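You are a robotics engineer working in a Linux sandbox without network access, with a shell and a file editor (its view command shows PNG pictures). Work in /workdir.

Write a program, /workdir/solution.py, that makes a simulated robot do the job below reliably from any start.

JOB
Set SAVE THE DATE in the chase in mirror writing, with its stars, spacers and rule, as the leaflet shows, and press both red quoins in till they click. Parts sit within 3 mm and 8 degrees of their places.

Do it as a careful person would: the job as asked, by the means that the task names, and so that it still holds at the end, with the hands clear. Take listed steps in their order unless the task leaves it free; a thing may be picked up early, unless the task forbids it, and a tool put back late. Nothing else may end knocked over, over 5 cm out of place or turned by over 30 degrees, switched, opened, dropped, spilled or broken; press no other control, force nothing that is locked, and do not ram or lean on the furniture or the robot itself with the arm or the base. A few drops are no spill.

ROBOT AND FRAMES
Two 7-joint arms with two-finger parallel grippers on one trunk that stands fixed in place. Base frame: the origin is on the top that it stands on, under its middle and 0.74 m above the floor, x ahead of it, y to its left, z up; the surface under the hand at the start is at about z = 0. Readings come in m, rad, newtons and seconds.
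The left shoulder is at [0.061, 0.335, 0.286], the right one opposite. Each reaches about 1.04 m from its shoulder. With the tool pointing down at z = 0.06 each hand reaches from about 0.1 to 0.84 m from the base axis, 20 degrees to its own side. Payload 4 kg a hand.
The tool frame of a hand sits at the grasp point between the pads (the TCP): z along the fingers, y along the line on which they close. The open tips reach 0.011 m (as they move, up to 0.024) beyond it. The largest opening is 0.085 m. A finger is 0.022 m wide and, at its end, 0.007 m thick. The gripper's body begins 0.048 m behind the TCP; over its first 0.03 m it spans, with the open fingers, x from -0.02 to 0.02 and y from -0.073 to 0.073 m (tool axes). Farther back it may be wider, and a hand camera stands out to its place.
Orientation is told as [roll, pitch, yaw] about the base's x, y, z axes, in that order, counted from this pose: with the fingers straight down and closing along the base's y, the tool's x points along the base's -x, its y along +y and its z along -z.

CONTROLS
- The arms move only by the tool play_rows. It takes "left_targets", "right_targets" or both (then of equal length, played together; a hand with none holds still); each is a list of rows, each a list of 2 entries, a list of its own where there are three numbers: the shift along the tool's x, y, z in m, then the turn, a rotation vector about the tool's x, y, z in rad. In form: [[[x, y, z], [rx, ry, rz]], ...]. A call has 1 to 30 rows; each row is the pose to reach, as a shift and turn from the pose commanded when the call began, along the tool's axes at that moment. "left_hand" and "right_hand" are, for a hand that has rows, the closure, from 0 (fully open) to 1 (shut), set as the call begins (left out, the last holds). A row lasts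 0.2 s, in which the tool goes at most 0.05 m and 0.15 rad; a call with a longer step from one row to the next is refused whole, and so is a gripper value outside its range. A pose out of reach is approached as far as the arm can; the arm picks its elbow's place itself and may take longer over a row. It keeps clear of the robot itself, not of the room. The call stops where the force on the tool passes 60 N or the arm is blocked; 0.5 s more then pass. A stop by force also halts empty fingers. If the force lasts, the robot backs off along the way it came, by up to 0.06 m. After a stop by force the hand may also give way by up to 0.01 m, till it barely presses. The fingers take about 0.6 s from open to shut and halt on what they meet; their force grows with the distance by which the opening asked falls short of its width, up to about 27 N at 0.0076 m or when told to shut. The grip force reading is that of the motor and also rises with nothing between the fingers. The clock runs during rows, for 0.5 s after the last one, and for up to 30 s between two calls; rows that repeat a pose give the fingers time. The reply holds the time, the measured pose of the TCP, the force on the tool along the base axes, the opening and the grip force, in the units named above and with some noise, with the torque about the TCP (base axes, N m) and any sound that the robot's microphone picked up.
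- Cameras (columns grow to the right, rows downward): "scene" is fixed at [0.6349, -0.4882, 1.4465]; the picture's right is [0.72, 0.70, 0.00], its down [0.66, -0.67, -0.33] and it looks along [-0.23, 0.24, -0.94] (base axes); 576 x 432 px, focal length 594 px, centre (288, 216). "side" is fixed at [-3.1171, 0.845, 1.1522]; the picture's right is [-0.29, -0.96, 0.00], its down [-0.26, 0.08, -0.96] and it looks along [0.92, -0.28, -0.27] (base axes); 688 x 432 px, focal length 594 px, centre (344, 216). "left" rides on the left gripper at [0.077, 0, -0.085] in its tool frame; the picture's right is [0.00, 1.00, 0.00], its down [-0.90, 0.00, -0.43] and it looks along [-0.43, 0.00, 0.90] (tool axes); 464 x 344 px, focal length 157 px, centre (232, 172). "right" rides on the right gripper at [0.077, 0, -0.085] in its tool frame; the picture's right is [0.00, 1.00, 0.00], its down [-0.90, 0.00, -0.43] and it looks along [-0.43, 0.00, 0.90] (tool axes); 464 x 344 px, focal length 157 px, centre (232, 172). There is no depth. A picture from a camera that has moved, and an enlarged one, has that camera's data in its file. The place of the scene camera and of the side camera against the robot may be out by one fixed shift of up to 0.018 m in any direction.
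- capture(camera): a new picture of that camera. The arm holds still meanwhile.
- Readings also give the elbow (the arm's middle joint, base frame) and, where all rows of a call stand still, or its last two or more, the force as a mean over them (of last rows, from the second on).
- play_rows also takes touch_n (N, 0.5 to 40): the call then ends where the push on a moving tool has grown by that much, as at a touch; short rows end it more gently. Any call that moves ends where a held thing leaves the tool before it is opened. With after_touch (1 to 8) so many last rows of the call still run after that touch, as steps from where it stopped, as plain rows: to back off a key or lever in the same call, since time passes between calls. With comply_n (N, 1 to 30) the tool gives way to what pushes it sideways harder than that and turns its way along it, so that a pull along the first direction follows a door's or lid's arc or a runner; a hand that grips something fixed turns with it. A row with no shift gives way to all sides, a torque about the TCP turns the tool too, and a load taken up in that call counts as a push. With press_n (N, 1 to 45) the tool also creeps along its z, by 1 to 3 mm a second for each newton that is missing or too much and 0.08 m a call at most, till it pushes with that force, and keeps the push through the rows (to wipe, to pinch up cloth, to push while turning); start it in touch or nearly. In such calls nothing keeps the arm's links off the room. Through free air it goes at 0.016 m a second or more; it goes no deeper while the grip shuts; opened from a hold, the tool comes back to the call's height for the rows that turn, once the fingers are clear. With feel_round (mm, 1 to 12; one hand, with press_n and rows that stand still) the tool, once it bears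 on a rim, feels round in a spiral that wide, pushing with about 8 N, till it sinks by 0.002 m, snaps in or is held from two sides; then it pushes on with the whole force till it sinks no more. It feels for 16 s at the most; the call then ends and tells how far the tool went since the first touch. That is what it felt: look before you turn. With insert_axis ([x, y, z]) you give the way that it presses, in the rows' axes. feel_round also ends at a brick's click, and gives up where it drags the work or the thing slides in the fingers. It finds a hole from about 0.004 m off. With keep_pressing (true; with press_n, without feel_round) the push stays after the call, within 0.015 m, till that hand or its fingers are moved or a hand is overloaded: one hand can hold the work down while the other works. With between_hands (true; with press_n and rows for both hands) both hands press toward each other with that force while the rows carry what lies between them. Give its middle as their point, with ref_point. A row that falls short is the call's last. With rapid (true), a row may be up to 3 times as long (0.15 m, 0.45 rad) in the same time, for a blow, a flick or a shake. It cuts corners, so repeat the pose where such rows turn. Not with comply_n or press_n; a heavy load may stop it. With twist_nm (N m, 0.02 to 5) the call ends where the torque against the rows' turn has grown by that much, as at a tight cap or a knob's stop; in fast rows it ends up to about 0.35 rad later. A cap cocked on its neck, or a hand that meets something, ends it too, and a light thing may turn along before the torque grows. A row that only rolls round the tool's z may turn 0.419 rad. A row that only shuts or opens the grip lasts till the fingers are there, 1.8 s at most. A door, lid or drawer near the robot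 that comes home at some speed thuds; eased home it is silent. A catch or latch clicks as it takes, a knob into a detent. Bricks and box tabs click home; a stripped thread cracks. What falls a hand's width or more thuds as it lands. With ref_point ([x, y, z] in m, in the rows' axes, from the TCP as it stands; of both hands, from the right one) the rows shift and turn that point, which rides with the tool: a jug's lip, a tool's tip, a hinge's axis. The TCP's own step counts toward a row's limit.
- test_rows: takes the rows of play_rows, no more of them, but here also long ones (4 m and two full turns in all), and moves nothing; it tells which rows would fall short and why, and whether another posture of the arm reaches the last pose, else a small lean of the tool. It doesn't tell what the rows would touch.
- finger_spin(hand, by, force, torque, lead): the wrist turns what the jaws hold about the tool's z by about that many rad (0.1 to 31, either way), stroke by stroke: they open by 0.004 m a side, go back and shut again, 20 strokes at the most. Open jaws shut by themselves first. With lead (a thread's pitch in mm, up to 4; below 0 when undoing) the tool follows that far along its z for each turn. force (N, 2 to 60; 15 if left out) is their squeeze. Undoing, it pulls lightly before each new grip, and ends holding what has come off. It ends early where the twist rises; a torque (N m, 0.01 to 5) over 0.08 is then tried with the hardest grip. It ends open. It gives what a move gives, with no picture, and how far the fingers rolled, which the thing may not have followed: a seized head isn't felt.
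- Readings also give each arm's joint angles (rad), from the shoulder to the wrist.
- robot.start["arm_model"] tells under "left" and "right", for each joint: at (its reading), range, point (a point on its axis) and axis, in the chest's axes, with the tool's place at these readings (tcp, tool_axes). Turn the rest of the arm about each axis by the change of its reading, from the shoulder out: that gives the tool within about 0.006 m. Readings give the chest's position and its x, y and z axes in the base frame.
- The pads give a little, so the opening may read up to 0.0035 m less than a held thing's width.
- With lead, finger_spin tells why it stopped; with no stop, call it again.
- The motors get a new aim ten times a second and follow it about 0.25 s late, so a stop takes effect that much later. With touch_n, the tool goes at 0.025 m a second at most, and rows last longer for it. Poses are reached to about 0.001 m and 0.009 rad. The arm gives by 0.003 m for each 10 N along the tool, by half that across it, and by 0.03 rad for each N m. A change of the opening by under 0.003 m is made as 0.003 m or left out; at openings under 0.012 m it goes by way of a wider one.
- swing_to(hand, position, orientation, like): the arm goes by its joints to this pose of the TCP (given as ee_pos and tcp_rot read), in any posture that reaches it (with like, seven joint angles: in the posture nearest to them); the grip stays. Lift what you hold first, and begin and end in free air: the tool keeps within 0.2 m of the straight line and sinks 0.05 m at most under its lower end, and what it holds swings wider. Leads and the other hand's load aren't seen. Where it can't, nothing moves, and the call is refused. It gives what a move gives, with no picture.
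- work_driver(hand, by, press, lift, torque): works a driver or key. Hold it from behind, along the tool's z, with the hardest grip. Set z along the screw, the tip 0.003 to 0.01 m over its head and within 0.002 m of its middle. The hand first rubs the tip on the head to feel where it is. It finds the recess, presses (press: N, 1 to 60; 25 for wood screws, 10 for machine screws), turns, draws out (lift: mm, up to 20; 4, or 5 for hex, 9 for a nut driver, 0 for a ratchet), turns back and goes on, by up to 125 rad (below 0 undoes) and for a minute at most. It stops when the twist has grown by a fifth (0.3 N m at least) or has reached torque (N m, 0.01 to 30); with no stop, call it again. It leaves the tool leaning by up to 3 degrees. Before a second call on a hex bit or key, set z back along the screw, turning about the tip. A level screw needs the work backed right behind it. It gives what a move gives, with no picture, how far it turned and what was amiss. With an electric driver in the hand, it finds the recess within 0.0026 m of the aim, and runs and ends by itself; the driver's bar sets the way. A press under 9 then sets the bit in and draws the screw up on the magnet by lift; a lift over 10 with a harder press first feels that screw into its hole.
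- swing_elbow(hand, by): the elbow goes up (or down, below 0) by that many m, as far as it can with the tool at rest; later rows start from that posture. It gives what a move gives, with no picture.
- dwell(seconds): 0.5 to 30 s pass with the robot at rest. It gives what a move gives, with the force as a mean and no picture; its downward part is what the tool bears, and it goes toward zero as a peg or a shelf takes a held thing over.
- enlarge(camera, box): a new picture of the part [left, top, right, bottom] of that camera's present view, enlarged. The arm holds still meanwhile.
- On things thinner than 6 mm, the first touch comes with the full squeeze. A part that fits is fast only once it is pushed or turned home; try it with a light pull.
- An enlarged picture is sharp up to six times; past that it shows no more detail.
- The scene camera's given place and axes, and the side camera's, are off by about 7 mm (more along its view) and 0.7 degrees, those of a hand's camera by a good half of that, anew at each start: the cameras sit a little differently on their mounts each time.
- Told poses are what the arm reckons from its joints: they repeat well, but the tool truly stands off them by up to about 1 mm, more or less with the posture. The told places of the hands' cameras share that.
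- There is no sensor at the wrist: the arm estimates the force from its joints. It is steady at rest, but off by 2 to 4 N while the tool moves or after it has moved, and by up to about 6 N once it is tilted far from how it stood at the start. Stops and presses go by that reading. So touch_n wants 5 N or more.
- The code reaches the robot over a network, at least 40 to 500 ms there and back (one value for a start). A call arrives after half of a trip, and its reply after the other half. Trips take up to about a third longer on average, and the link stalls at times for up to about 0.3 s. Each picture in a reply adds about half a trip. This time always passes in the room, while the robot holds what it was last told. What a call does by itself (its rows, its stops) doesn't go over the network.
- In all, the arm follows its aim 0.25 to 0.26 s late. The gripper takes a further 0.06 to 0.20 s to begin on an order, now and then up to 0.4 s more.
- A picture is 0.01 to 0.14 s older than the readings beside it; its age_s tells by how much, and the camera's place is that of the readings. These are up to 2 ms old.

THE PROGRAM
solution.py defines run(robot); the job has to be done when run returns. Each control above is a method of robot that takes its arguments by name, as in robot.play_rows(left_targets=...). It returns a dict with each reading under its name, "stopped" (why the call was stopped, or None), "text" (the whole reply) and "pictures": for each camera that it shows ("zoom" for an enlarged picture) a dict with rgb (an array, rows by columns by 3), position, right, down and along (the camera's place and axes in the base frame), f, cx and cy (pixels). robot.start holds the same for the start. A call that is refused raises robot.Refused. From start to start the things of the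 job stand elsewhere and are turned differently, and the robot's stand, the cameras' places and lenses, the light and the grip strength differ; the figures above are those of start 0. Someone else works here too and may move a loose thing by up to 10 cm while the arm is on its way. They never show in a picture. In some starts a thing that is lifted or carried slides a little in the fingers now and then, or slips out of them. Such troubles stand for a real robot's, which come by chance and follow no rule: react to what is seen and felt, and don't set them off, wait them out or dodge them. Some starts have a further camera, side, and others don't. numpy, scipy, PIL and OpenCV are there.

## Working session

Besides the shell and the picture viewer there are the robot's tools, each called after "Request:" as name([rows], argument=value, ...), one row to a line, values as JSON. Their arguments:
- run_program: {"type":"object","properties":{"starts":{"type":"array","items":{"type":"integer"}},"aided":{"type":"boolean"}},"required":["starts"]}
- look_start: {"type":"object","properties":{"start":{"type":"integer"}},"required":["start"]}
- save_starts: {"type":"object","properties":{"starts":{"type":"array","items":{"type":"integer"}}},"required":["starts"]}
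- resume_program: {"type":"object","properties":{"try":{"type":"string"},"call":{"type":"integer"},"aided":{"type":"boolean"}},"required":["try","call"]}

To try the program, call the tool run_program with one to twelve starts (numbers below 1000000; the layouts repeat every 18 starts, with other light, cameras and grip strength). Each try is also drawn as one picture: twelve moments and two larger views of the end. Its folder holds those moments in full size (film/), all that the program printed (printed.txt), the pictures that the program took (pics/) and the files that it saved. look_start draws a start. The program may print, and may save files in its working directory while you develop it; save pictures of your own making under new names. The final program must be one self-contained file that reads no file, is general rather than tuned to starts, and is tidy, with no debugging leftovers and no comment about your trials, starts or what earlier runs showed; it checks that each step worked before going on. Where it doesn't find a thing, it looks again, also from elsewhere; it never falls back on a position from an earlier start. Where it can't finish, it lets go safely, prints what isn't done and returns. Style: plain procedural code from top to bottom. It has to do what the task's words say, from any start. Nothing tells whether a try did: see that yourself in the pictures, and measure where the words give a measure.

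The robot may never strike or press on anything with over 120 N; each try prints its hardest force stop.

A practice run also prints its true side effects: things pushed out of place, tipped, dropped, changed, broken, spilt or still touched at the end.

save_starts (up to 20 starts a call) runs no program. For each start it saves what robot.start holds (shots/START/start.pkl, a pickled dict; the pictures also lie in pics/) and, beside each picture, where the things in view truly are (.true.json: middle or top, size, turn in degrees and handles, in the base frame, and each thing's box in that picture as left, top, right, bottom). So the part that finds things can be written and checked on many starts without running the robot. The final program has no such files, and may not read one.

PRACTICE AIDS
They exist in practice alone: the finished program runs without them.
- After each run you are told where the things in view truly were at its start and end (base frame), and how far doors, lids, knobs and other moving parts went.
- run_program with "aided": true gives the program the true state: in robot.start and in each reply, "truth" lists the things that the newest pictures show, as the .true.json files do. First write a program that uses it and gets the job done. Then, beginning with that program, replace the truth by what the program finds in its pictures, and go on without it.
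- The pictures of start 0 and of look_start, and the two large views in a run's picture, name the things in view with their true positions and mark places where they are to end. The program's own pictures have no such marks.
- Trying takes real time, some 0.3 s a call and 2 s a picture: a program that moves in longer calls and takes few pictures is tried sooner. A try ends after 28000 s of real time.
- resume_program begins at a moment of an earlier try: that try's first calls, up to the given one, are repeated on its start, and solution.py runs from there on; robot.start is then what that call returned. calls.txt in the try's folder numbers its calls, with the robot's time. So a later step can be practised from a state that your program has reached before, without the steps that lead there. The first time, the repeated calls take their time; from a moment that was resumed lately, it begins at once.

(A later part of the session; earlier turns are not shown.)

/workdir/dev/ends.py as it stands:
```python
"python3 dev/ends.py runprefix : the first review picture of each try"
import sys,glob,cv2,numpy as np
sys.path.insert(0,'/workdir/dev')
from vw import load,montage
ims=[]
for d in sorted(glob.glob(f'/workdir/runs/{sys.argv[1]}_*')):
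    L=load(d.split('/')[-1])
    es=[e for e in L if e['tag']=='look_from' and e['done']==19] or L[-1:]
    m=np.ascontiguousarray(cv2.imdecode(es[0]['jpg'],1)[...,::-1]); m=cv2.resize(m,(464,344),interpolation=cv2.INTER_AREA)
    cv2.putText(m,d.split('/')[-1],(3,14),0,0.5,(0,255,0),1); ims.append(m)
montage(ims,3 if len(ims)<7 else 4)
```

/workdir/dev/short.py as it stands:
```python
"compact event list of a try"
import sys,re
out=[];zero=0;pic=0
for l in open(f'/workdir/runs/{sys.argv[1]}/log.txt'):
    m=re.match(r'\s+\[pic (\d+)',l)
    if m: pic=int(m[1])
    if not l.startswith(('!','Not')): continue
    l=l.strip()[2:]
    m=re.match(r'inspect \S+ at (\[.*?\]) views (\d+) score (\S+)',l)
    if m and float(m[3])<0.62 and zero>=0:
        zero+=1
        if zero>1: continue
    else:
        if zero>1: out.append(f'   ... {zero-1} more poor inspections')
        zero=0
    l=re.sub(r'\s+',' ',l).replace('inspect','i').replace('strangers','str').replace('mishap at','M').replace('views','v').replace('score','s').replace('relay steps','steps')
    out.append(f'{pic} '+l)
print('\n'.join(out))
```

```bash
cd /workdir; for s in 46 44 49; do echo "=== $s"; python3 dev/short.py 024_start$s | cut -c1-160 | head -70; done; grep -c "leant on" runs/024_*/log.txt
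```

```text
=== 46
19 M 115.4: the A is not where it was
24 i A at [0.318 0.302] v 5 s 1.29 pos [0.318 0.302 0.026] up [ 0. -0. 1.] str [[0.318, 0.302, 0.026]]
29 DROPPED V at 172.6
34 i V at [0.41 0.189] v 5 s 1.19 pos [0.41 0.189 0.026] up [ 0. -0. 1.] str [[0.41, 0.189, 0.026]]
71 DROPPED A at 458.4
76 i A at [0.358 0.213] v 5 s 1.29 pos [0.358 0.213 0.026] up [0. 0. 1.] str [[0.358, 0.213, 0.026]]
77 M 488.8: the A has slipped out of the fingers
82 i A at [0.356 0.219] v 5 s 1.22 pos [0.355 0.219 0.026] up [-0. -0. 1.] str [[0.356, 0.219, 0.026]]
103 DROPPED rule at 660.8
108 i rule at [ 0.362 -0.023] v 5 s 0.90 pos [ 0.361 -0.022 0.036] up [-0.01 -0.68 0.73] str []
108 STUCK there is no way to bring the rule to its place
109 DROPPED quoin at 702.1
114 i quoin at [0.382 0.091] v 5 s 0.77 pos [0.335 0.055 0.018] up [-0. -0. -1.] str []
118 i quoin at [0.335 0.055] v 4 s 0.77 pos [0.335 0.056 0.018] up [ 0. -0. -1.] str []
118 quoin: right cost 12.18 pick [-0.47 -0. ] twist 0.1 clock 732.5 steps 1 to [0.4 0.32 0.005] lean 1.10 twist 0.8
123 i quoin at [0.402 0.318] v 5 s 0.82 pos [0.398 0.331 0.018] up [0. 1. 0.] str [[0.402, 0.318, 0.026]]
123 quoin: left cost 5.23 pick [-0.47 -0. ] twist 1.8 clock 807.5 steps 0 to [ 0.5 -0.2 0. ] lean 1.10 twist 0.7
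128 i quoin at [ 0.501 -0.199] v 5 s 0.95 pos [ 0.5 -0.2 0.021] up [ 0. -0. 1.] str [[0.501, -0.199, 0.021]]
129 DROPPED quoin at 893.8
134 i quoin at [ 0.445 -0.095] v 5 s 0.91 pos [ 0.445 -0.094 0.021] up [-0. 0. 1.] str [[0.445, -0.095, 0.021]]
137 941.2 heard: snap
139 DROPPED quoin at 966.8
144 i quoin at [0.206 0.055] v 5 s 0.87 pos [0.205 0.056 0.021] up [-0. 0. 1.] str [[0.206, 0.055, 0.021]]
145 DROPPED quoin at 1000.3
150 i quoin at [0.221 0.086] v 5 s 0.90 pos [0.228 0.083 0.008] up [-1. -0. -0.] str [[0.221, 0.086, 0.021]]
150 quoin: right cost 6.20 pick [-0.47 0. ] twist -1.6 clock 1015.6 steps 0 to [0.16 0.16 0. ] lean 1.10 twist 1.9
155 i quoin at [0.159 0.16 ] v 5 s 0.94 pos [0.16 0.16 0.021] up [-0. 0. 1.] str [[0.159, 0.16, 0.021]]
158 1104.4 heard: snap
161 t done: the quoin at [-0.081 -0.042] in the chase
=== 44
23 M 172.1: the V has moved
40 DROPPED H at 282.4
45 i H at [ 0.272 -0.334] v 5 s 1.29 pos [ 0.272 -0.335 0.026] up [-0. 0. 1.] str [[0.272, -0.334, 0.026]]
78 DROPPED star at 611.0
83 i star at [0.253 0.182] v 5 s 0.98 pos [0.254 0.181 0.032] up [-0. 0. 1.] str [[0.253, 0.182, 0.026]]
83 star: right cost 0.59 pick [0. 0.] twist 0.3 clock 627.8 steps 0 to [0.22 0.14 0. ] lean -0.00 twist -0.4
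88 i star at [0.221 0.14 ] v 5 s 1.07 pos [0.221 0.14 0.021] up [-0. 0. 1.] str [[0.221, 0.14, 0.021]]
93 DROPPED spacer at 732.2
98 i spacer at [0.223 0.137] v 5 s 0.81 pos [0.223 0.137 0.021] up [ 0. -0. 1.] str [[0.223, 0.137, 0.021]]
103 DROPPED rule at 817.3
108 i rule at [0.316 0.055] v 5 s 0.98 pos [0.318 0.053 0.052] up [ 0. -0. 1.] str []
108 rule: right cost 1.22 pick [0. 0.] twist 1.2 clock 843.0 steps 0 to [ 0.46 -0.32 0. ] lean -0.00 twist 1.8
112 i rule at [ 0.461 -0.32 ] v 4 s 1.08 pos [ 0.46 -0.319 0.021] up [-0. 0. 1.] str [[0.461, -0.32, 0.02]]
113 DROPPED rule at 918.1
118 i rule at [ 0.31 -0.048] v 5 s 1.12 pos [ 0.302 -0.03 0.039] up [-0. 0. 1.] str []
118 rule: right cost 1.75 pick [ 0.1 -0. ] twist 0.8 clock 936.5 steps 0 to [ 0.46 -0.32 0. ] lean 0.10 twist -1.4
122 i rule at [ 0.461 -0.32 ] v 4 s 1.08 pos [ 0.461 -0.32 0.021] up [ 0. -0. 1.] str [[0.461, -0.32, 0.02]]
123 DROPPED rule at 1015.3
128 i rule at [ 0.353 -0.122] v 5 s 1.03 pos [ 0.345 -0.113 0.045] up [-0.23 -0.01 0.97] str []
128 rule: right cost 1.02 pick [ 0.13 -0.01] twist 1.1 clock 1033.1 steps 0 to [ 0.46 -0.32 0. ] lean -0.10 twist -0.5
132 i rule at [ 0.461 -0.321] v 4 s 1.08 pos [ 0.461 -0.321 0.021] up [ 0. -0. 1.] str [[0.461, -0.321, 0.02]]
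133 DROPPED rule at 1114.4
138 i rule at [ 0.306 -0.037] v 5 s 1.07 pos [ 0.3 -0.027 0.039] up [-0. 0. 1.] str []
138 rule: right cost 1.03 pick [-0. -0.] twist 0.6 clock 1132.8 steps 0 to [ 0.46 -0.32 0. ] lean -0.00 twist 1.6
142 i rule at [ 0.461 -0.321] v 4 s 1.07 pos [ 0.461 -0.32 0.021] up [-0. -0. 1.] str [[0.461, -0.321, 0.02]]
147 DROPPED quoin at 1237.1
152 i quoin at [0.327 0.222] v 5 s 0.85 pos [0.328 0.231 0.013] up [-1. -0. -0.] str [[0.327, 0.222, 0.026]]
152 quoin: left cost 8.33 pick [-0.47 0. ] twist 1.7 clock 1253.7 steps 0 to [ 0.46 -0.32 0. ] lean 1.10 twist 0.6
156 i quoin at [ 0.46 -0.321] v 4 s 1.02 pos [ 0.46 -0.321 0.021] up [-0. -0. 1.] str [[0.46, -0.321, 0.021]]
157 DROPPED quoin at 1345.7
161 i quoin at [ 0.435 -0.01 ] v 4 s 0.90 pos [ 0.45 -0.009 0.008] up [-1. 0. 0.] str [[0.435, -0.01, 0.021]]
161 quoin: left cost 22.99 pick [-0.1 0. ] twist -2.2 clock 1360.1 steps 1 to [ 0.18 -0.1 0. ] lean -0.10 twist 1.6
166 i quoin at [ 0.178 -0.1 ] v 5 s 0.90 pos [ 0.17 -0.104 0.008] up [-1. -0. -0.] str [[0.178, -0.1, 0.021]]
166 quoin: left cost 8.34 pick [-0.47 0. ] twist -1.5 clock 1429.1 steps 0 to [ 0.46 -0.36 0. ] lean 1.10 twist 0.5
171 i quoin at [ 0.459 -0.361] v 5 s 0.97 pos [ 0.459 -0.361 0.021] up [ 0. -0. 1.] str [[0.459, -0.361, 0.021]]
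174 1545.7 heard: snap
176 DROPPED quoin at 1574.4
181 i quoin at [ 0.202 -0.192] v 5 s 0.91 pos [ 0.203 -0.2 0.013] up [-1. 0. -0.] str [[0.202, -0.192, 0.026]]
181 quoin: left cost 8.63 pick [-0. -0.] twist -0.2 clock 1591.0 steps 1 to [ 0.16 -0.1 0. ] lean -0.00 twist 1.1
186 i quoin at [ 0.17 -0.103] v 5 s 0.93 pos [ 0.169 -0.103 0.008] up [-1. 0. -0.] str []
186 quoin: left cost 7.20 pick [-0.47 -0. ] twist 1.0 clock 1640.2 steps 0 to [ 0.08 -0.16 0. ] lean 1.10 twist -1.6
191 i quoin at [ 0.079 -0.161] v 5 s 0.91 pos [ 0.079 -0.161 0.021] up [-0. 0. 1.] str [[0.079, -0.161, 0.021]]
192 DROPPED quoin at 1725.8
197 i quoin at [0.188 0.011] v 5 s 0.77 pos [ 0.178 -0.037 0. ] up [-0. -0. -1.] str []
197 quoin: left cost 12.59 pick [-0.47 -0. ] twist 1.3 clock 1742.3 steps 1 to [ 0.42 -0.36 0. ] lean 1.10 twist 0.5
202 i quoin at [ 0.418 -0.359] v 5 s 0.98 pos [ 0.429 -0.366 0.013] up [-0. 1. 0.] str [[0.418, -0.359, 0.021]]
202 quoin: right cost 7.10 pick [-0.47 0. ] twist -0.5 clock 1816.3 steps 0 to [0.54 0.32 0. ] lean 1.10 twist -0.7
206 i quoin at [0.539 0.319] v 4 s 0.96 pos [0.539 0.319 0.021] up [-0. 0. 1.] str [[0.539, 0.319, 0.021]]
209 1937.5 heard: snap
=== 49
15 M 79.2: the S has slipped out of the fingers
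20 i S at [ 0.339 -0.305] v 5 s 1.27 pos [ 0.339 -0.305 0.026] up [ 0. -0. 1.] str [[0.339, -0.305, 0.026]]
25 M 140.1: the A has slipped out of the fingers
30 i A at [0.295 0.308] v 5 s 1.30 pos [0.294 0.308 0.026] up [-0. -0. 1.] str [[0.295, 0.308, 0.026]]
31 M 181.7: the A has slipped out of the fingers
36 i A at [0.257 0.21 ] v 5 s 1.22 pos [0.257 0.21 0.026] up [-0. 0. 1.] str [[0.257, 0.21, 0.026]]
97 DROPPED rule at 599.2
101 i rule at [ 0.443 -0.037] v 4 s 0.91 pos [ 0.457 -0.038 0.004] up [-0. -1. 0.] str [[0.443, -0.037, 0.02]]
101 rule: right cost 30.68 pick [-0.37 -0. ] twist -2.3 clock 610.9 steps 1 to [0.5 0.3 0. ] lean 1.20 twist -0.6
105 i rule at [0.497 0.309] v 4 s 0.86 pos [0.503 0.29 0.06 ] up [ 1. -0. -0.] str []
105 rule: left cost 11.26 pick [-0. -0.] twist -1.1 clock 683.6 steps 1 to [0.5 0.34 0. ] lean -0.00 twist 1.5
105 M 710.8: the arm falls short
105 M 726.7: the arm falls short
105 M 742.9: the arm falls short
105 M 759.4: the arm falls short
105 M 775.0: the arm falls short
110 i rule at [0.461 0.471] v 5 s 0.82 pos [0.459 0.471 0.06 ] up [ 1. -0. 0.] str []
110 rule: left cost 6.84 pick [-0.47 -0. ] twist -1.9 clock 809.0 steps 0 to [ 0.06 -0.14 0. ] lean 1.10 twist -1.5
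115 i rule at [ 0.06 -0.142] v 5 s 0.96 pos [ 0.06 -0.142 0.022] up [-0. -0. 1.] str [[0.06, -0.142, 0.02]]
116 DROPPED rule at 901.9
121 i rule at [ 0.143 -0.11 ] v 5 s 1.01 pos [ 0.143 -0.11 0.021] up [0. 0. 1.] str [[0.143, -0.11, 0.02]]
122 DROPPED rule at 935.0
127 i rule at [ 0.21 -0.054] v 5 s 0.85 pos [ 0.218 -0.059 0.004] up [-0. -1. 0.] str [[0.21, -0.054, 0.02]]
127 rule: left cost 20.77 pick [-0.37 -0. ] twist -0.7 clock 950.4 steps 1 to [ 0.14 -0.12 0. ] lean 1.20 twist -1.4
132 i rule at [ 0.143 -0.128] v 5 s 0.95 pos [ 0.136 -0.111 0.06 ] up [-1. 0. 0.] str []
132 rule: right cost 7.00 pick [-0.47 -0. ] twist 0.7 clock 1005.6 steps 0 to [0.08 0.14 0. ] lean 1.10 twist 1.7
137 i rule at [0.08 0.139] v 5 s 0.90 pos [0.08 0.14 0.021] up [-0. -0. 1.] str [[0.08, 0.139, 0.02]]
138 M 1107.2: the rule has slipped out of the fingers
143 i rule at [0.089 0.116] v 5 s 0.88 pos [0.086 0.126 0.004] up [ 0. 1. -0.] str [[0.089, 0.116, 0.02]]
143 rule: right cost 23.22 pick [-0.37 0. ] twist -1.5 clock 1125.6 steps 1 to [0.5 0.26 0. ] lean 1.20 twist -0.7
147 i rule at [0.498 0.269] v 4 s 0.90 pos [0.501 0.251 0.06 ] up [-1. -0. -0.] str []
147 rule: left cost 17.25 pick [ 0. -0.] twist 1.9 clock 1193.3 steps 1 to [0.52 0.32 0. ] lean -0.00 twist -1.7
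151 i rule at [0.523 0.329] v 4 s 0.89 pos [0.523 0.329 0.06 ] up [1. 0. 0.] str []
151 rule: left cost 19.53 pick [ 1.07 -0. ] twist -1.8 clock 1246.4 steps 0 to [0.5 0.42 0. ] lean -0.50 twist -1.7
156 i rule at [0.499 0.42 ] v 5 s 0.94 pos [0.5 0.42 0.021] up [-0. 0. 1.] str [[0.499, 0.42, 0.02]]
157 DROPPED rule at 1317.3
162 i rule at [0.346 0.043] v 5 s 0.81 pos [0.347 0.04 0.022] up [0. 1. 0.] str []
162 rule: right cost 25.31 pick [-0. -0.] twist 0.3 clock 1332.8 steps 2 to [0.18 0.08 0. ] lean -0.00 twist -0.6
167 i rule at [0.183 0.082] v 5 s 0.85 pos [0.173 0.089 0.004] up [0. 1. 0.] str [[0.183, 0.082, 0.02]]
167 rule: right cost 20.23 pick [-0.37 -0. ] twist -0.6 clock 1404.8 steps 1 to [0.5 0.3 0. ] lean 1.20 twist -0.6
171 i rule at [0.497 0.309] v 4 s 0.80 pos [0.502 0.291 0.06 ] up [ 1. 0. -0.] str []
171 rule: left cost 14.28 pick [-0. 0.] twist -1.2 clock 1475.9 steps 1 to [0.52 0.38 0. ] lean -0.00 twist 1.5
171 1503.2 heard: thud
171 M 1503.2: the rule has slipped out of the fingers
175 i rule at [0.52 0.389] v 4 s 0.89 pos [0.52 0.389 0.06 ] up [-1. 0. 0.] str []
175 rule: left cost 17.20 pick [ 0. -0.] twist 1.5 clock 1514.9 steps 1 to [0.5 0.42 0. ] lean -0.00 twist -1.5
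175 M 1547.9: the arm falls short
175 M 1570.5: the arm falls short
175 M 1587.2: the arm falls short
175 M 1604.6: the arm falls short
175 M 1620.5: the arm falls short
175 M 1635.8: the arm falls short
175 M 1650.8: the arm falls short
175 M 1666.1: the arm falls short
180 i rule at [ 0.149 -0.057] v 5 s 0.86 pos [ 0.146 -0.059 0.06 ] up [ 1. -0. 0.] str []
180 rule: left cost 4.68 pick [-0.47 -0. ] twist 1.8 clock 1701.5 steps 0 to [ 0.1 -0.14 0. ] lean 1.10 twist -1.8
185 i rule at [ 0.1 -0.141] v 5 s 1.08 pos [ 0.099 -0.141 0.021] up [0. 0. 1.] str [[0.1, -0.141, 0.02]]
190 M 1792.3: the quoin has slipped out of the fingers
194 i quoin at [0.457 0.12 ] v 4 s 0.87 pos [0.458 0.121 0.021] up [0. 0. 1.] str [[0.457, 0.12, 0.021]]
195 DROPPED quoin at 1830.5
200 i quoin at [0.45 0.111] v 5 s 0.93 pos [0.45 0.11 0.021] up [-0. 0. 1.] str [[0.45, 0.111, 0.021]]
203 1895.3 heard: snap
205 DROPPED quoin at 1921.2
210 i quoin at [ 0.289 -0.066] v 5 s 0.80 pos [ 0.301 -0.061 0.041] up [0. 0.75 0.67] str []
210 quoin: left cost 1.97 pick [-0.44 -0. ] twist 0.8 clock 1934.9 steps 0 to [ 0.44 -0.1 0. ] lean 0.40 twist 1.3
215 i quoin at [ 0.439 -0.101] v 5 s 0.96 pos [ 0.44 -0.101 0.021] up [ 0. -0. 1.] str [[0.439, -0.101, 0.021]]
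216 DROPPED quoin at 1988.9
221 i quoin at [0.339 0.007] v 5 s 0.80 pos [0.314 0.027 0.042] up [-0.06 -0.65 0.76] str []
221 quoin: right cost 1.30 pick [0.2 0.06] twist -1.4 clock 2003.1 steps 0 to [0.22 0.04 0. ] lean -0.50 twist 1.4
226 i quoin at [0.22 0.039] v 5 s 0.89 pos [0.22 0.039 0.021] up [-0. -0. 1.] str [[0.22, 0.039, 0.021]]
runs/024_start44/log.txt:0
runs/024_start45/log.txt:0
runs/024_start46/log.txt:0
runs/024_start47/log.txt:0
runs/024_start48/log.txt:0
runs/024_start49/log.txt:0
```

```bash
cd /workdir && for s in 45 47 48; do echo "=== $s"; python3 dev/short.py 024_start$s | cut -c1-150 | grep -v " i \(quoin\|[A-Zs]\)" | head -60; done; python3 dev/ends.py 024
```

```text
=== 45
19 M 111.0: the A has slipped out of the fingers
45 DROPPED H at 282.8
   ... 3 more poor inspections
100 DROPPED T at 594.3
105 T: left cost 1.17 pick [0.3 0. ] twist -0.1 clock 609.2 steps 0 to [ 0.38 -0.14 0. ] lean 0.30 twist -1.3
119 DROPPED star at 753.7
133 DROPPED rule at 839.6
138 i rule at [ 0.284 -0.023] v 5 s 0.79 pos [ 0.257 -0.022 0.024] up [-0.01 -0.99 0.11] str []
138 rule: left cost 32.25 pick [-0.19 0.11] twist -0.6 clock 855.1 steps 2 to [ 0.42 -0.12 0. ] lean -0.20 twist -1.9
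143 i rule at [ 0.417 -0.12 ] v 5 s 0.83 pos [ 0.424 -0.13 0.004] up [-0. 1. 0.] str [[0.417, -0.12, 0.02]]
143 rule: left cost 19.73 pick [-0.37 -0. ] twist -1.9 clock 916.4 steps 1 to [ 0.46 -0.14 0. ] lean 1.20 twist 1.0
148 i rule at [ 0.46 -0.132] v 5 s 0.80 pos [ 0.461 -0.151 0.06 ] up [-1. 0. 0.] str []
148 rule: right cost 4.60 pick [-0.47 -0. ] twist -1.9 clock 990.8 steps 0 to [ 0.44 -0.18 0. ] lean 1.10 twist -1.9
153 i rule at [ 0.44 -0.18] v 5 s 1.05 pos [ 0.44 -0.18 0.022] up [-0. -0. 1.] str [[0.44, -0.18, 0.02]]
154 DROPPED rule at 1068.0
159 i rule at [ 0.28 -0.034] v 5 s 0.79 pos [ 0.277 -0.033 0.022] up [0. 1. 0.] str []
159 rule: left cost 42.72 pick [-0.47 0. ] twist -0.7 clock 1086.0 steps 1 to [ 0.46 -0.12 0. ] lean 1.10 twist 1.0
159 drag [-0.017 -0.007 -0. ] touched True z -0.1
164 i rule at [ 0.27 -0.042] v 5 s 0.80 pos [ 0.265 -0.037 0.022] up [ 0. 1. -0.] str []
164 rule: left cost 18.81 pick [-0.37 -0. ] twist -0.7 clock 1115.7 steps 1 to [ 0.46 -0.22 0. ] lean 1.20 twist 0.8
169 i rule at [ 0.459 -0.229] v 5 s 0.87 pos [ 0.463 -0.21 0.06 ] up [1. 0. 0.] str []
169 rule: right cost 3.70 pick [-0.47 0. ] twist 1.1 clock 1195.0 steps 0 to [ 0.46 -0.18 0. ] lean 1.10 twist -1.7
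174 i rule at [ 0.461 -0.179] v 5 s 1.07 pos [ 0.461 -0.179 0.021] up [0. 0. 1.] str [[0.461, -0.179, 0.02]]
175 DROPPED rule at 1272.0
180 i rule at [ 0.291 -0.041] v 5 s 0.82 pos [ 0.285 -0.035 0.022] up [ 0. -1. -0.] str []
180 rule: left cost 20.11 pick [-0.47 0. ] twist -0.8 clock 1287.6 steps 1 to [ 0.46 -0.18 0. ] lean 1.10 twist 0.8
185 i rule at [ 0.461 -0.171] v 5 s 0.80 pos [ 0.46 -0.19 0.06] up [-1. -0. 0.] str []
185 rule: right cost 4.57 pick [-0.47 0. ] twist -2.0 clock 1362.6 steps 0 to [ 0.48 -0.24 0. ] lean 1.10 twist -1.8
190 i rule at [ 0.48 -0.24] v 5 s 1.03 pos [ 0.48 -0.24 0.022] up [-0. 0. 1.] str [[0.48, -0.24, 0.02]]
191 DROPPED rule at 1440.4
196 i rule at [ 0.351 -0.112] v 5 s 0.81 pos [ 0.345 -0.102 0.018] up [-0.2 -0.97 0.11] str [[0.351, -0.112, 0.02]]
196 rule: left cost 18.59 pick [-0.16 0.11] twist -1.5 clock 1456.4 steps 1 to [ 0.42 -0.14 0. ] lean 1.20 twist 1.0
201 i rule at [ 0.42 -0.15] v 5 s 0.85 pos [ 0.42 -0.13 0.06] up [-1. -0. 0.] str []
201 rule: right cost 3.63 pick [-0.47 0. ] twist 1.0 clock 1531.7 steps 0 to [ 0.46 -0.12 0. ] lean 1.10 twist -1.9
206 i rule at [ 0.46 -0.121] v 5 s 1.09 pos [ 0.46 -0.121 0.021] up [0. 0. 1.] str [[0.46, -0.121, 0.02]]
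211 DROPPED quoin at 1623.1
217 DROPPED quoin at 1665.1
222 quoin: left cost 0.15 pick [-0. 0.] twist 0.5 clock 1680.3 steps 0 to [0.4 0.08 0. ] lean -0.00 twist -0.3
230 1755.7 heard: snap
232 DROPPED quoin at 1787.4
237 quoin: left cost 8.65 pick [-0. 0.] twist -0.6 clock 1801.2 steps 1 to [ 0.4 -0.1 0. ] lean -0.00 twist -0.4
242 quoin: right cost 5.74 pick [-0.47 -0. ] twist -1.9 clock 1854.5 steps 0 to [ 0.46 -0.1 0. ] lean 1.10 twist -1.7
248 DROPPED quoin at 1928.7
253 quoin: right cost 5.68 pick [-0.47 0. ] twist 1.1 clock 1943.0 steps 0 to [ 0.46 -0.12 0. ] lean 1.10 twist -1.5
261 2028.2 heard: snap
=== 47
79 chase doubted [[-0.0003, -0.0001, 0.0], [0.0, 0.0, 0.0035]]
91 DROPPED rule at 554.1
96 i rule at [ 0.299 -0.042] v 5 s 0.88 pos [ 0.291 -0.044 0.004] up [-0. 1. -0.] str []
96 rule: right cost 38.89 pick [-0.47 -0. ] twist 0.9 clock 569.9 steps 1 to [0.16 0.08 0. ] lean 1.10 twist 1.7
96 drag [-0.018 0. -0. ] touched True z -0.2
101 i rule at [ 0.265 -0.05 ] v 5 s 0.88 pos [ 0.276 -0.045 0.004] up [-0. -1. -0.] str [[0.265, -0.05, 0.02]]
101 rule: right cost 18.78 pick [-0.37 -0. ] twist 0.9 clock 602.5 steps 1 to [0.16 0.1 0. ] lean 1.20 twist 1.5
106 i rule at [0.163 0.108] v 5 s 0.95 pos [0.156 0.09 0.06 ] up [ 1. -0. 0.] str []
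106 rule: left cost 4.80 pick [-0.47 -0. ] twist -0.7 clock 667.3 steps 0 to [ 0.14 -0.14 0. ] lean 1.10 twist -1.9
111 i rule at [ 0.139 -0.14 ] v 5 s 1.12 pos [ 0.138 -0.14 0.021] up [-0. -0. 1.] str [[0.139, -0.14, 0.02]]
112 DROPPED rule at 746.4
117 i rule at [ 0.352 -0.047] v 5 s 1.02 pos [ 0.361 -0.045 0.039] up [0. 0. 1.] str []
117 rule: right cost 1.53 pick [-0.1 -0. ] twist 1.1 clock 761.5 steps 0 to [0.18 0.1 0. ] lean -0.10 twist -0.8
122 i rule at [0.18 0.1 ] v 5 s 1.08 pos [0.18 0.1 0.021] up [ 0. -0. 1.] str [[0.18, 0.1, 0.02]]
123 DROPPED rule at 842.2
128 i rule at [ 0.356 -0.025] v 5 s 1.15 pos [ 0.359 -0.026 0.039] up [-0. 0. 1.] str []
128 rule: right cost 0.76 pick [-0. -0.] twist 0.9 clock 857.5 steps 0 to [0.18 0.1 0. ] lean -0.00 twist -1.2
133 i rule at [0.18 0.1 ] v 5 s 1.07 pos [0.181 0.1 0.021] up [-0. -0. 1.] str [[0.18, 0.1, 0.02]]
134 DROPPED rule at 928.8
139 i rule at [ 0.363 -0.027] v 5 s 0.86 pos [ 0.348 -0.032 0.034] up [-0.01 0.79 0.61] str []
139 rule: left cost 39.46 pick [0.7 0.93] twist 0.2 clock 944.1 steps 1 to [0.18 0.1 0. ] lean -0.60 twist 0.9
139 drag [ 0.018 0. -0. ] touched True z -4.2
144 i rule at [ 0.374 -0.03 ] v 5 s 0.81 pos [ 0.348 -0.031 0.033] up [ 0.01 -0.83 0.55] str []
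144 rule: left cost 35.86 pick [0.75 0.86] twist 0.2 clock 972.5 steps 1 to [0.18 0.1 0. ] lean -0.60 twist 1.1
144 M 1002.8: the fingers met something above the rule
149 i rule at [ 0.348 -0.031] v 5 s 0.81 pos [ 0.347 -0.031 0.029] up [-0.01 0.94 0.34] str []
149 rule: right cost 35.36 pick [-0.43 -0.38] twist 1.2 clock 1025.5 steps 1 to [0.16 0.12 0. ] lean 1.10 twist 1.8
149 drag [ 0.018 0. -0. ] touched True z -6.8
154 i rule at [ 0.374 -0.029] v 5 s 0.90 pos [ 0.384 -0.027 0.022] up [-0. 1. 0.] str []
154 rule: right cost 19.68 pick [-0.37 -0. ] twist -2.1 clock 1055.7 steps 1 to [0.14 0.12 0. ] lean 1.20 twist 1.8
159 i rule at [0.141 0.112] v 5 s 0.89 pos [0.139 0.13 0.06 ] up [-1. 0. 0.] str []
159 rule: right cost 11.25 pick [ 0. -0.] twist 0.2 clock 1129.1 steps 1 to [0.18 0.1 0. ] lean -0.00 twist -0.5
164 i rule at [0.187 0.107] v 5 s 0.89 pos [0.187 0.106 0.06 ] up [-1. -0. 0.] str []
164 rule: left cost 6.12 pick [-0.47 0. ] twist 1.8 clock 1174.2 steps 0 to [ 0.12 -0.12 0. ] lean 1.10 twist -1.5
169 i rule at [ 0.119 -0.12 ] v 5 s 1.08 pos [ 0.119 -0.12 0.022] up [0. 0. 1.] str [[0.119, -0.12, 0.02]]
174 DROPPED quoin at 1274.7
180 DROPPED quoin at 1309.3
185 quoin: left cost 1.11 pick [ 0.2 -0.01] twist 1.3 clock 1322.5 steps 0 to [0.32 0.1 0. ] lean -0.50 twist -0.1
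193 1398.8 heard: snap
195 DROPPED quoin at 1426.7
200 quoin: right cost 8.70 pick [-0.47 -0. ] twist 1.0 clock 1440.3 steps 0 to [0.18 0.18 0. ] lean 1.10 twist 1.5
206 DROPPED quoin at 1515.7
211 quoin: right cost 8.29 pick [ 0. -0.] twist -1.4 clock 1529.7 steps 1 to [0.32 0.1 0. ] lean -0.00 twist -1.5
216 quoin: right cost 5.17 pick [-0.47 0. ] twist -1.5 clock 1575.3 steps 0 to [0.16 0.1 0. ] lean 1.10 twist 2.0
224 1663.0 heard: snap
=== 48
23 DROPPED V at 171.1
28 V: left cost 0.32 pick [-0. 0.] twist 0.6 clock 189.8 steps 0 to [0.42 0.16 0. ] lean -0.00 twist -1.3
90 DROPPED rule at 720.2
95 i rule at [0.409 0.043] v 5 s 0.85 pos [0.417 0.04 0.004] up [ 0. 1. -0.] str []
95 rule: right cost 21.31 pick [-0.37 0. ] twist 0.4 clock 738.8 steps 1 to [0.52 0.26 0. ] lean 1.20 twist -0.7
100 i rule at [0.518 0.268] v 5 s 0.88 pos [0.522 0.251 0.06 ] up [-1. 0. 0.] str []
100 rule: left cost 11.11 pick [ 0. -0.] twist -1.2 clock 817.9 steps 1 to [0.52 0.22 0. ] lean -0.00 twist 1.8
105 i rule at [0.52 0.229] v 5 s 0.86 pos [0.52 0.23 0.06] up [1. 0. 0.] str []
105 rule: left cost 3.55 pick [ 1.07 -0. ] twist -1.4 clock 878.6 steps 0 to [0.52 0.32 0. ] lean -0.50 twist 1.6
110 i rule at [0.52 0.32] v 5 s 1.07 pos [0.52 0.321 0.021] up [-0. 0. 1.] str [[0.52, 0.32, 0.02]]
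111 DROPPED rule at 968.4
116 i rule at [0.342 0.048] v 5 s 1.07 pos [0.333 0.031 0.039] up [-0. 0. 1.] str []
116 rule: right cost 0.59 pick [-0. -0.] twist 0.5 clock 990.8 steps 0 to [0.18 0.08 0. ] lean -0.00 twist -1.4
121 i rule at [0.177 0.081] v 5 s 1.06 pos [0.178 0.081 0.021] up [-0. 0. 1.] str [[0.177, 0.081, 0.02]]
122 DROPPED rule at 1091.4
127 i rule at [0.185 0.084] v 5 s 1.09 pos [0.185 0.084 0.021] up [-0. 0. 1.] str [[0.185, 0.084, 0.02]]
128 DROPPED rule at 1137.1
133 i rule at [0.292 0.037] v 5 s 1.06 pos [0.293 0.037 0.052] up [ 0. -0. 1.] str []
133 rule: right cost 0.45 pick [-0. -0.] twist 0.8 clock 1156.2 steps 0 to [0.18 0.08 0. ] lean -0.00 twist -0.9
138 i rule at [0.178 0.08 ] v 5 s 1.04 pos [0.178 0.08 0.021] up [-0. 0. 1.] str [[0.178, 0.08, 0.02]]
143 DROPPED quoin at 1278.9
148 quoin: left cost 7.40 pick [-0.47 0. ] twist -1.0 clock 1297.6 steps 0 to [0.46 0.22 0. ] lean 1.10 twist 1.9
148 M 1315.0: the fingers met something above the quoin
153 quoin: left cost 10.19 pick [-0. 0.] twist -1.0 clock 1334.2 steps 1 to [0.42 0.16 0. ] lean -0.00 twist -1.0
158 quoin: left cost 5.47 pick [-0.47 0. ] twist -1.0 clock 1386.8 steps 0 to [0.5 0.2 0. ] lean 1.10 twist 1.8
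164 DROPPED quoin at 1476.5
169 quoin: right cost 3.94 pick [-0.47 0. ] twist 1.8 clock 1494.8 steps 0 to [0.34 0.32 0.005] lean 1.10 twist 0.9
177 1613.5 heard: snap
179 DROPPED quoin at 1633.1
184 quoin: right cost 0.23 pick [ 0. -0.] twist 0.4 clock 1651.2 steps 0 to [0.22 0.08 0. ] lean -0.00 twist -1.0
190 DROPPED quoin at 1739.9
195 quoin: right cost 9.14 pick [0. 0.] twist 0.7 clock 1758.0 steps 1 to [0.22 0.14 0. ] lean -0.00 twist -1.8
200 quoin: right cost 5.67 pick [-0.47 0. ] twist -1.8 clock 1812.8 steps 0 to [0.5 0.24 0. ] lean 1.10 twist -0.8
208 1919.6 heard: snap
```

```bash
cd /workdir && grep -n -B6 -A3 "  short" runs/024_start49/log.txt | cut -c1-210 | head -70; grep -c "  short" runs/024*/log.txt; grep -n "^chase" runs/024_start49/log.txt | cut -c1-250
```

```text
393-  check rule [[-366.6, 90.2, 31.5], [-1840.2, -632.1, -1840.2]]
394-! rule: left cost 11.26 pick [-0. -0.] twist -1.1 clock 683.6 relay steps 1 to [0.5  0.34 0.  ] lean -0.00 twist 1.5
395-   travel left [0.5   0.299 0.2  ] sag 0.002 q [-0.035, 0.429, -0.143, 1.681, 0.066, 1.04, 1.045]
396-   led in [-0. -0.] q [-0.017, 0.557, -0.129, 1.803, 0.105, 0.792, 1.019] nominal [0.07 0.55 0.   1.81 0.   0.78 1.11]
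397-  gripped 0.0081 for 0.0080 err [[-0.2, 0.0, -0.1], [0.0, 2.0, -3.8]]
398-   travel left [0.5  0.34 0.2 ] sag 0.005 q [0.318, 0.438, 0.492, 1.703, -0.232, 1.061, -1.234]
399:  short [0.5   0.34  0.098] at [0.503 0.34  0.109] 0.011 0.011 q [0.267, 0.574, 0.431, 1.831, -0.328, 0.796, -1.159] F [-3.2, 0.6, 22.7]
400-! mishap at 710.8: the arm falls short
401-  712.2 left hand out of reach, approached as far as the arm can: row 1
402-   travel left [0.18 0.08 0.2 ] sag 0.001 q [0.764, 0.091, -0.38, 2.159, 0.042, 0.904, -0.305]
403:  short [0.18  0.08  0.098] at [0.18  0.078 0.107] 0.009 0.008 q [0.887, 0.309, -0.284, 2.323, 0.168, 0.52, -0.44] F [0.1, 1.8, 22.3]
404-! mishap at 726.7: the arm falls short
405-  727.6 left hand out of reach, approached as far as the arm can: row 1
406-   travel left [0.5 0.4 0.2] sag 0.005 q [0.194, 0.449, 0.506, 1.696, -0.244, 1.056, -1.384]
407:  short [0.5   0.4   0.098] at [0.502 0.4   0.106] 0.008 0.002 q [0.141, 0.595, 0.447, 1.808, -0.337, 0.815, -1.304] F [-2.2, 0.7, 16.6]
408-! mishap at 742.9: the arm falls short
409-  744.2 left hand out of reach, approached as far as the arm can: row 1
410-   travel left [0.48 0.44 0.2 ] sag 0.001 q [-0.049, 0.403, 0.297, 1.728, -0.134, 1.023, -0.276]
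411:  short [0.48  0.44  0.098] at [0.481 0.44  0.105] 0.007 0.008 q [-0.08, 0.552, 0.255, 1.854, -0.195, 0.754, -0.227] F [-3.0, 1.8, 14.5]
412-! mishap at 759.4: the arm falls short
413-  760.2 left hand out of reach, approached as far as the arm can: row 1
414-   travel left [0.4  0.48 0.2 ] sag 0.001 q [-0.166, 0.278, 0.321, 1.92, -0.101, 0.958, 1.166]
415:  short [0.4   0.48  0.098] at [0.401 0.481 0.104] 0.006 0.008 q [-0.234, 0.452, 0.258, 2.056, -0.199, 0.653, 1.258] F [-3.0, 1.2, 16.6]
416-! mishap at 775.0: the arm falls short
417-  775.9 left hand out of reach, approached as far as the arm can: row 1
418-   travel left [0.46 0.48 0.2 ] sag 0.001 q [-0.222, 0.391, 0.195, 1.745, -0.091, 1.011, 2.004]
--
680-  check rule [[-466.4, 79.9, 31.5], [2070.4, 293.6, -2070.4]]
681-! rule: left cost 17.20 pick [ 0. -0.] twist 1.5 clock 1514.9 relay steps 1 to [0.5  0.42 0.  ] lean -0.00 twist -1.5
682-   travel left [0.52 0.38 0.2 ] sag 0.005 q [0.173, 0.48, 0.428, 1.628, -0.223, 1.082, -1.265]
683-   led in [ 0. -0.] q [0.147, 0.604, 0.386, 1.742, -0.286, 0.857, -1.213] nominal [-0.11  0.59  0.    1.73  0.    0.82 -1.47]
684-  gripped 0.0081 for 0.0080 err [[-0.4, -0.1, 0.3], [-4.0, -0.0, 0.6]]
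685-   travel left [0.5  0.42 0.2 ] sag 0.002 q [-0.358, 0.447, -0.218, 1.658, 0.106, 1.045, 1.438]
686:  short [0.5   0.42  0.098] at [0.503 0.421 0.109] 0.011 0.013 q [-0.335, 0.581, -0.19, 1.78, 0.152, 0.785, 1.393] F [-2.4, 0.4, 21.0]
687-! mishap at 1547.9: the arm falls short
688-  1548.8 left hand out of reach, approached as far as the arm can: row 1
689-   travel left [0.5  0.34 0.2 ] sag 0.010 q [0.41, 0.459, 0.628, 1.709, -0.304, 1.073, -1.419]
690:  short [0.5   0.34  0.098] at [0.503 0.34  0.108] 0.010 0.017 q [0.346, 0.592, 0.548, 1.845, -0.424, 0.803, -1.321] F [-1.9, -0.2, 19.8]
691-! mishap at 1570.5: the arm falls short
692-  1571.7 left hand out of reach, approached as far as the arm can: row 1
693-   travel left [0.5  0.46 0.2 ] sag 0.001 q [-0.305, 0.457, -0.019, 1.623, 0.007, 1.058, 1.606]
694:  short [0.5   0.46  0.098] at [0.501 0.46  0.107] 0.009 0.003 q [-0.304, 0.593, -0.023, 1.747, 0.021, 0.805, 1.592] F [-4.6, -1.3, 20.0]
695-! mishap at 1587.2: the arm falls short
696-  1588.2 left hand out of reach, approached as far as the arm can: row 1
697-   travel left [0.36 0.48 0.2 ] sag 0.001 q [0.003, 0.211, 0.562, 2.03, -0.136, 0.937, -0.152]
698:  short [0.36  0.48  0.098] at [0.361 0.481 0.106] 0.008 0.010 q [-0.112, 0.405, 0.468, 2.176, -0.321, 0.614, 0.031] F [-3.0, -1.0, 21.1]
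699-! mishap at 1604.6: the arm falls short
700-  1605.5 left hand out of reach, approached as far as the arm can: row 1
701-   travel left [0.46 0.48 0.2 ] sag 0.001 q [-0.154, 0.391, 0.284, 1.745, -0.122, 1.021, 0.843]
702:  short [0.46  0.48  0.098] at [0.46  0.481 0.105] 0.007 0.002 q [-0.202, 0.543, 0.236, 1.869, -0.185, 0.75, 0.902] F [-4.1, 1.7, 14.1]
703-! mishap at 1620.5: the arm falls short
704-  1621.4 left hand out of reach, approached as far as the arm can: row 1
705-   travel left [0.16 0.02 0.2 ] sag 0.001 q [0.984, 0.19, -0.316, 2.037, 0.073, 0.92, -0.058]
706:  short [0.16  0.02  0.098] at [0.161 0.019 0.105] 0.007 0.006 q [1.063, 0.391, -0.236, 2.176, 0.148, 0.592, -0.122] F [-1.7, 3.5, 17.1]
707-! mishap at 1635.8: the arm falls short
708-  1636.7 left hand out of reach, approached as far as the arm can: row 1
709-   travel left [ 0.14 -0.1   0.2 ] sag 0.002 q [1.239, 0.421, -0.208, 1.695, 0.103, 1.031, -0.99]
710:  short [ 0.14  -0.1    0.098] at [ 0.139 -0.101  0.104] 0.006 0.005 q [1.258, 0.569, -0.182, 1.824, 0.136, 0.759, -1.019] F [-0.8, 3.2, 15.9]
711-! mishap at 1650.8: the arm falls short
712-  1651.7 left hand out of reach, approached as far as the arm can: row 1
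713-   travel left [0.14 0.08 0.2 ] sag 0.001 q [1.004, 0.052, -0.26, 2.194, 0.014, 0.904, -1.901]
714:  short [0.14  0.08  0.098] at [0.139 0.079 0.104] 0.006 0.003 q [1.07, 0.286, -0.232, 2.368, 0.143, 0.494, -2.046] F [-2.8, 2.9, 20.5]
715-! mishap at 1666.1: the arm falls short
716-  1667.0 left hand out of reach, approached as far as the arm can: row 1
717-   travel left [ 0.14 -0.06  0.2 ] sag 0.000 q [1.183, 0.333, -0.237, 1.831, 0.089, 0.979, -1.88]
runs/024_start44/log.txt:0
runs/024_start45/log.txt:0
runs/024_start46/log.txt:0
runs/024_start47/log.txt:0
runs/024_start48/log.txt:0
runs/024_start49/log.txt:13
32:chase [ 0.3176 -0.0389  0.018 ] -105.23197092682278 trays [array([0.294, 0.276, 0.   ]), array([ 0.332, -0.338,  0.   ])] {'left': (0.35, 0.45, 0.48), 'right': (0.35, -0.45, 0.48)}
```

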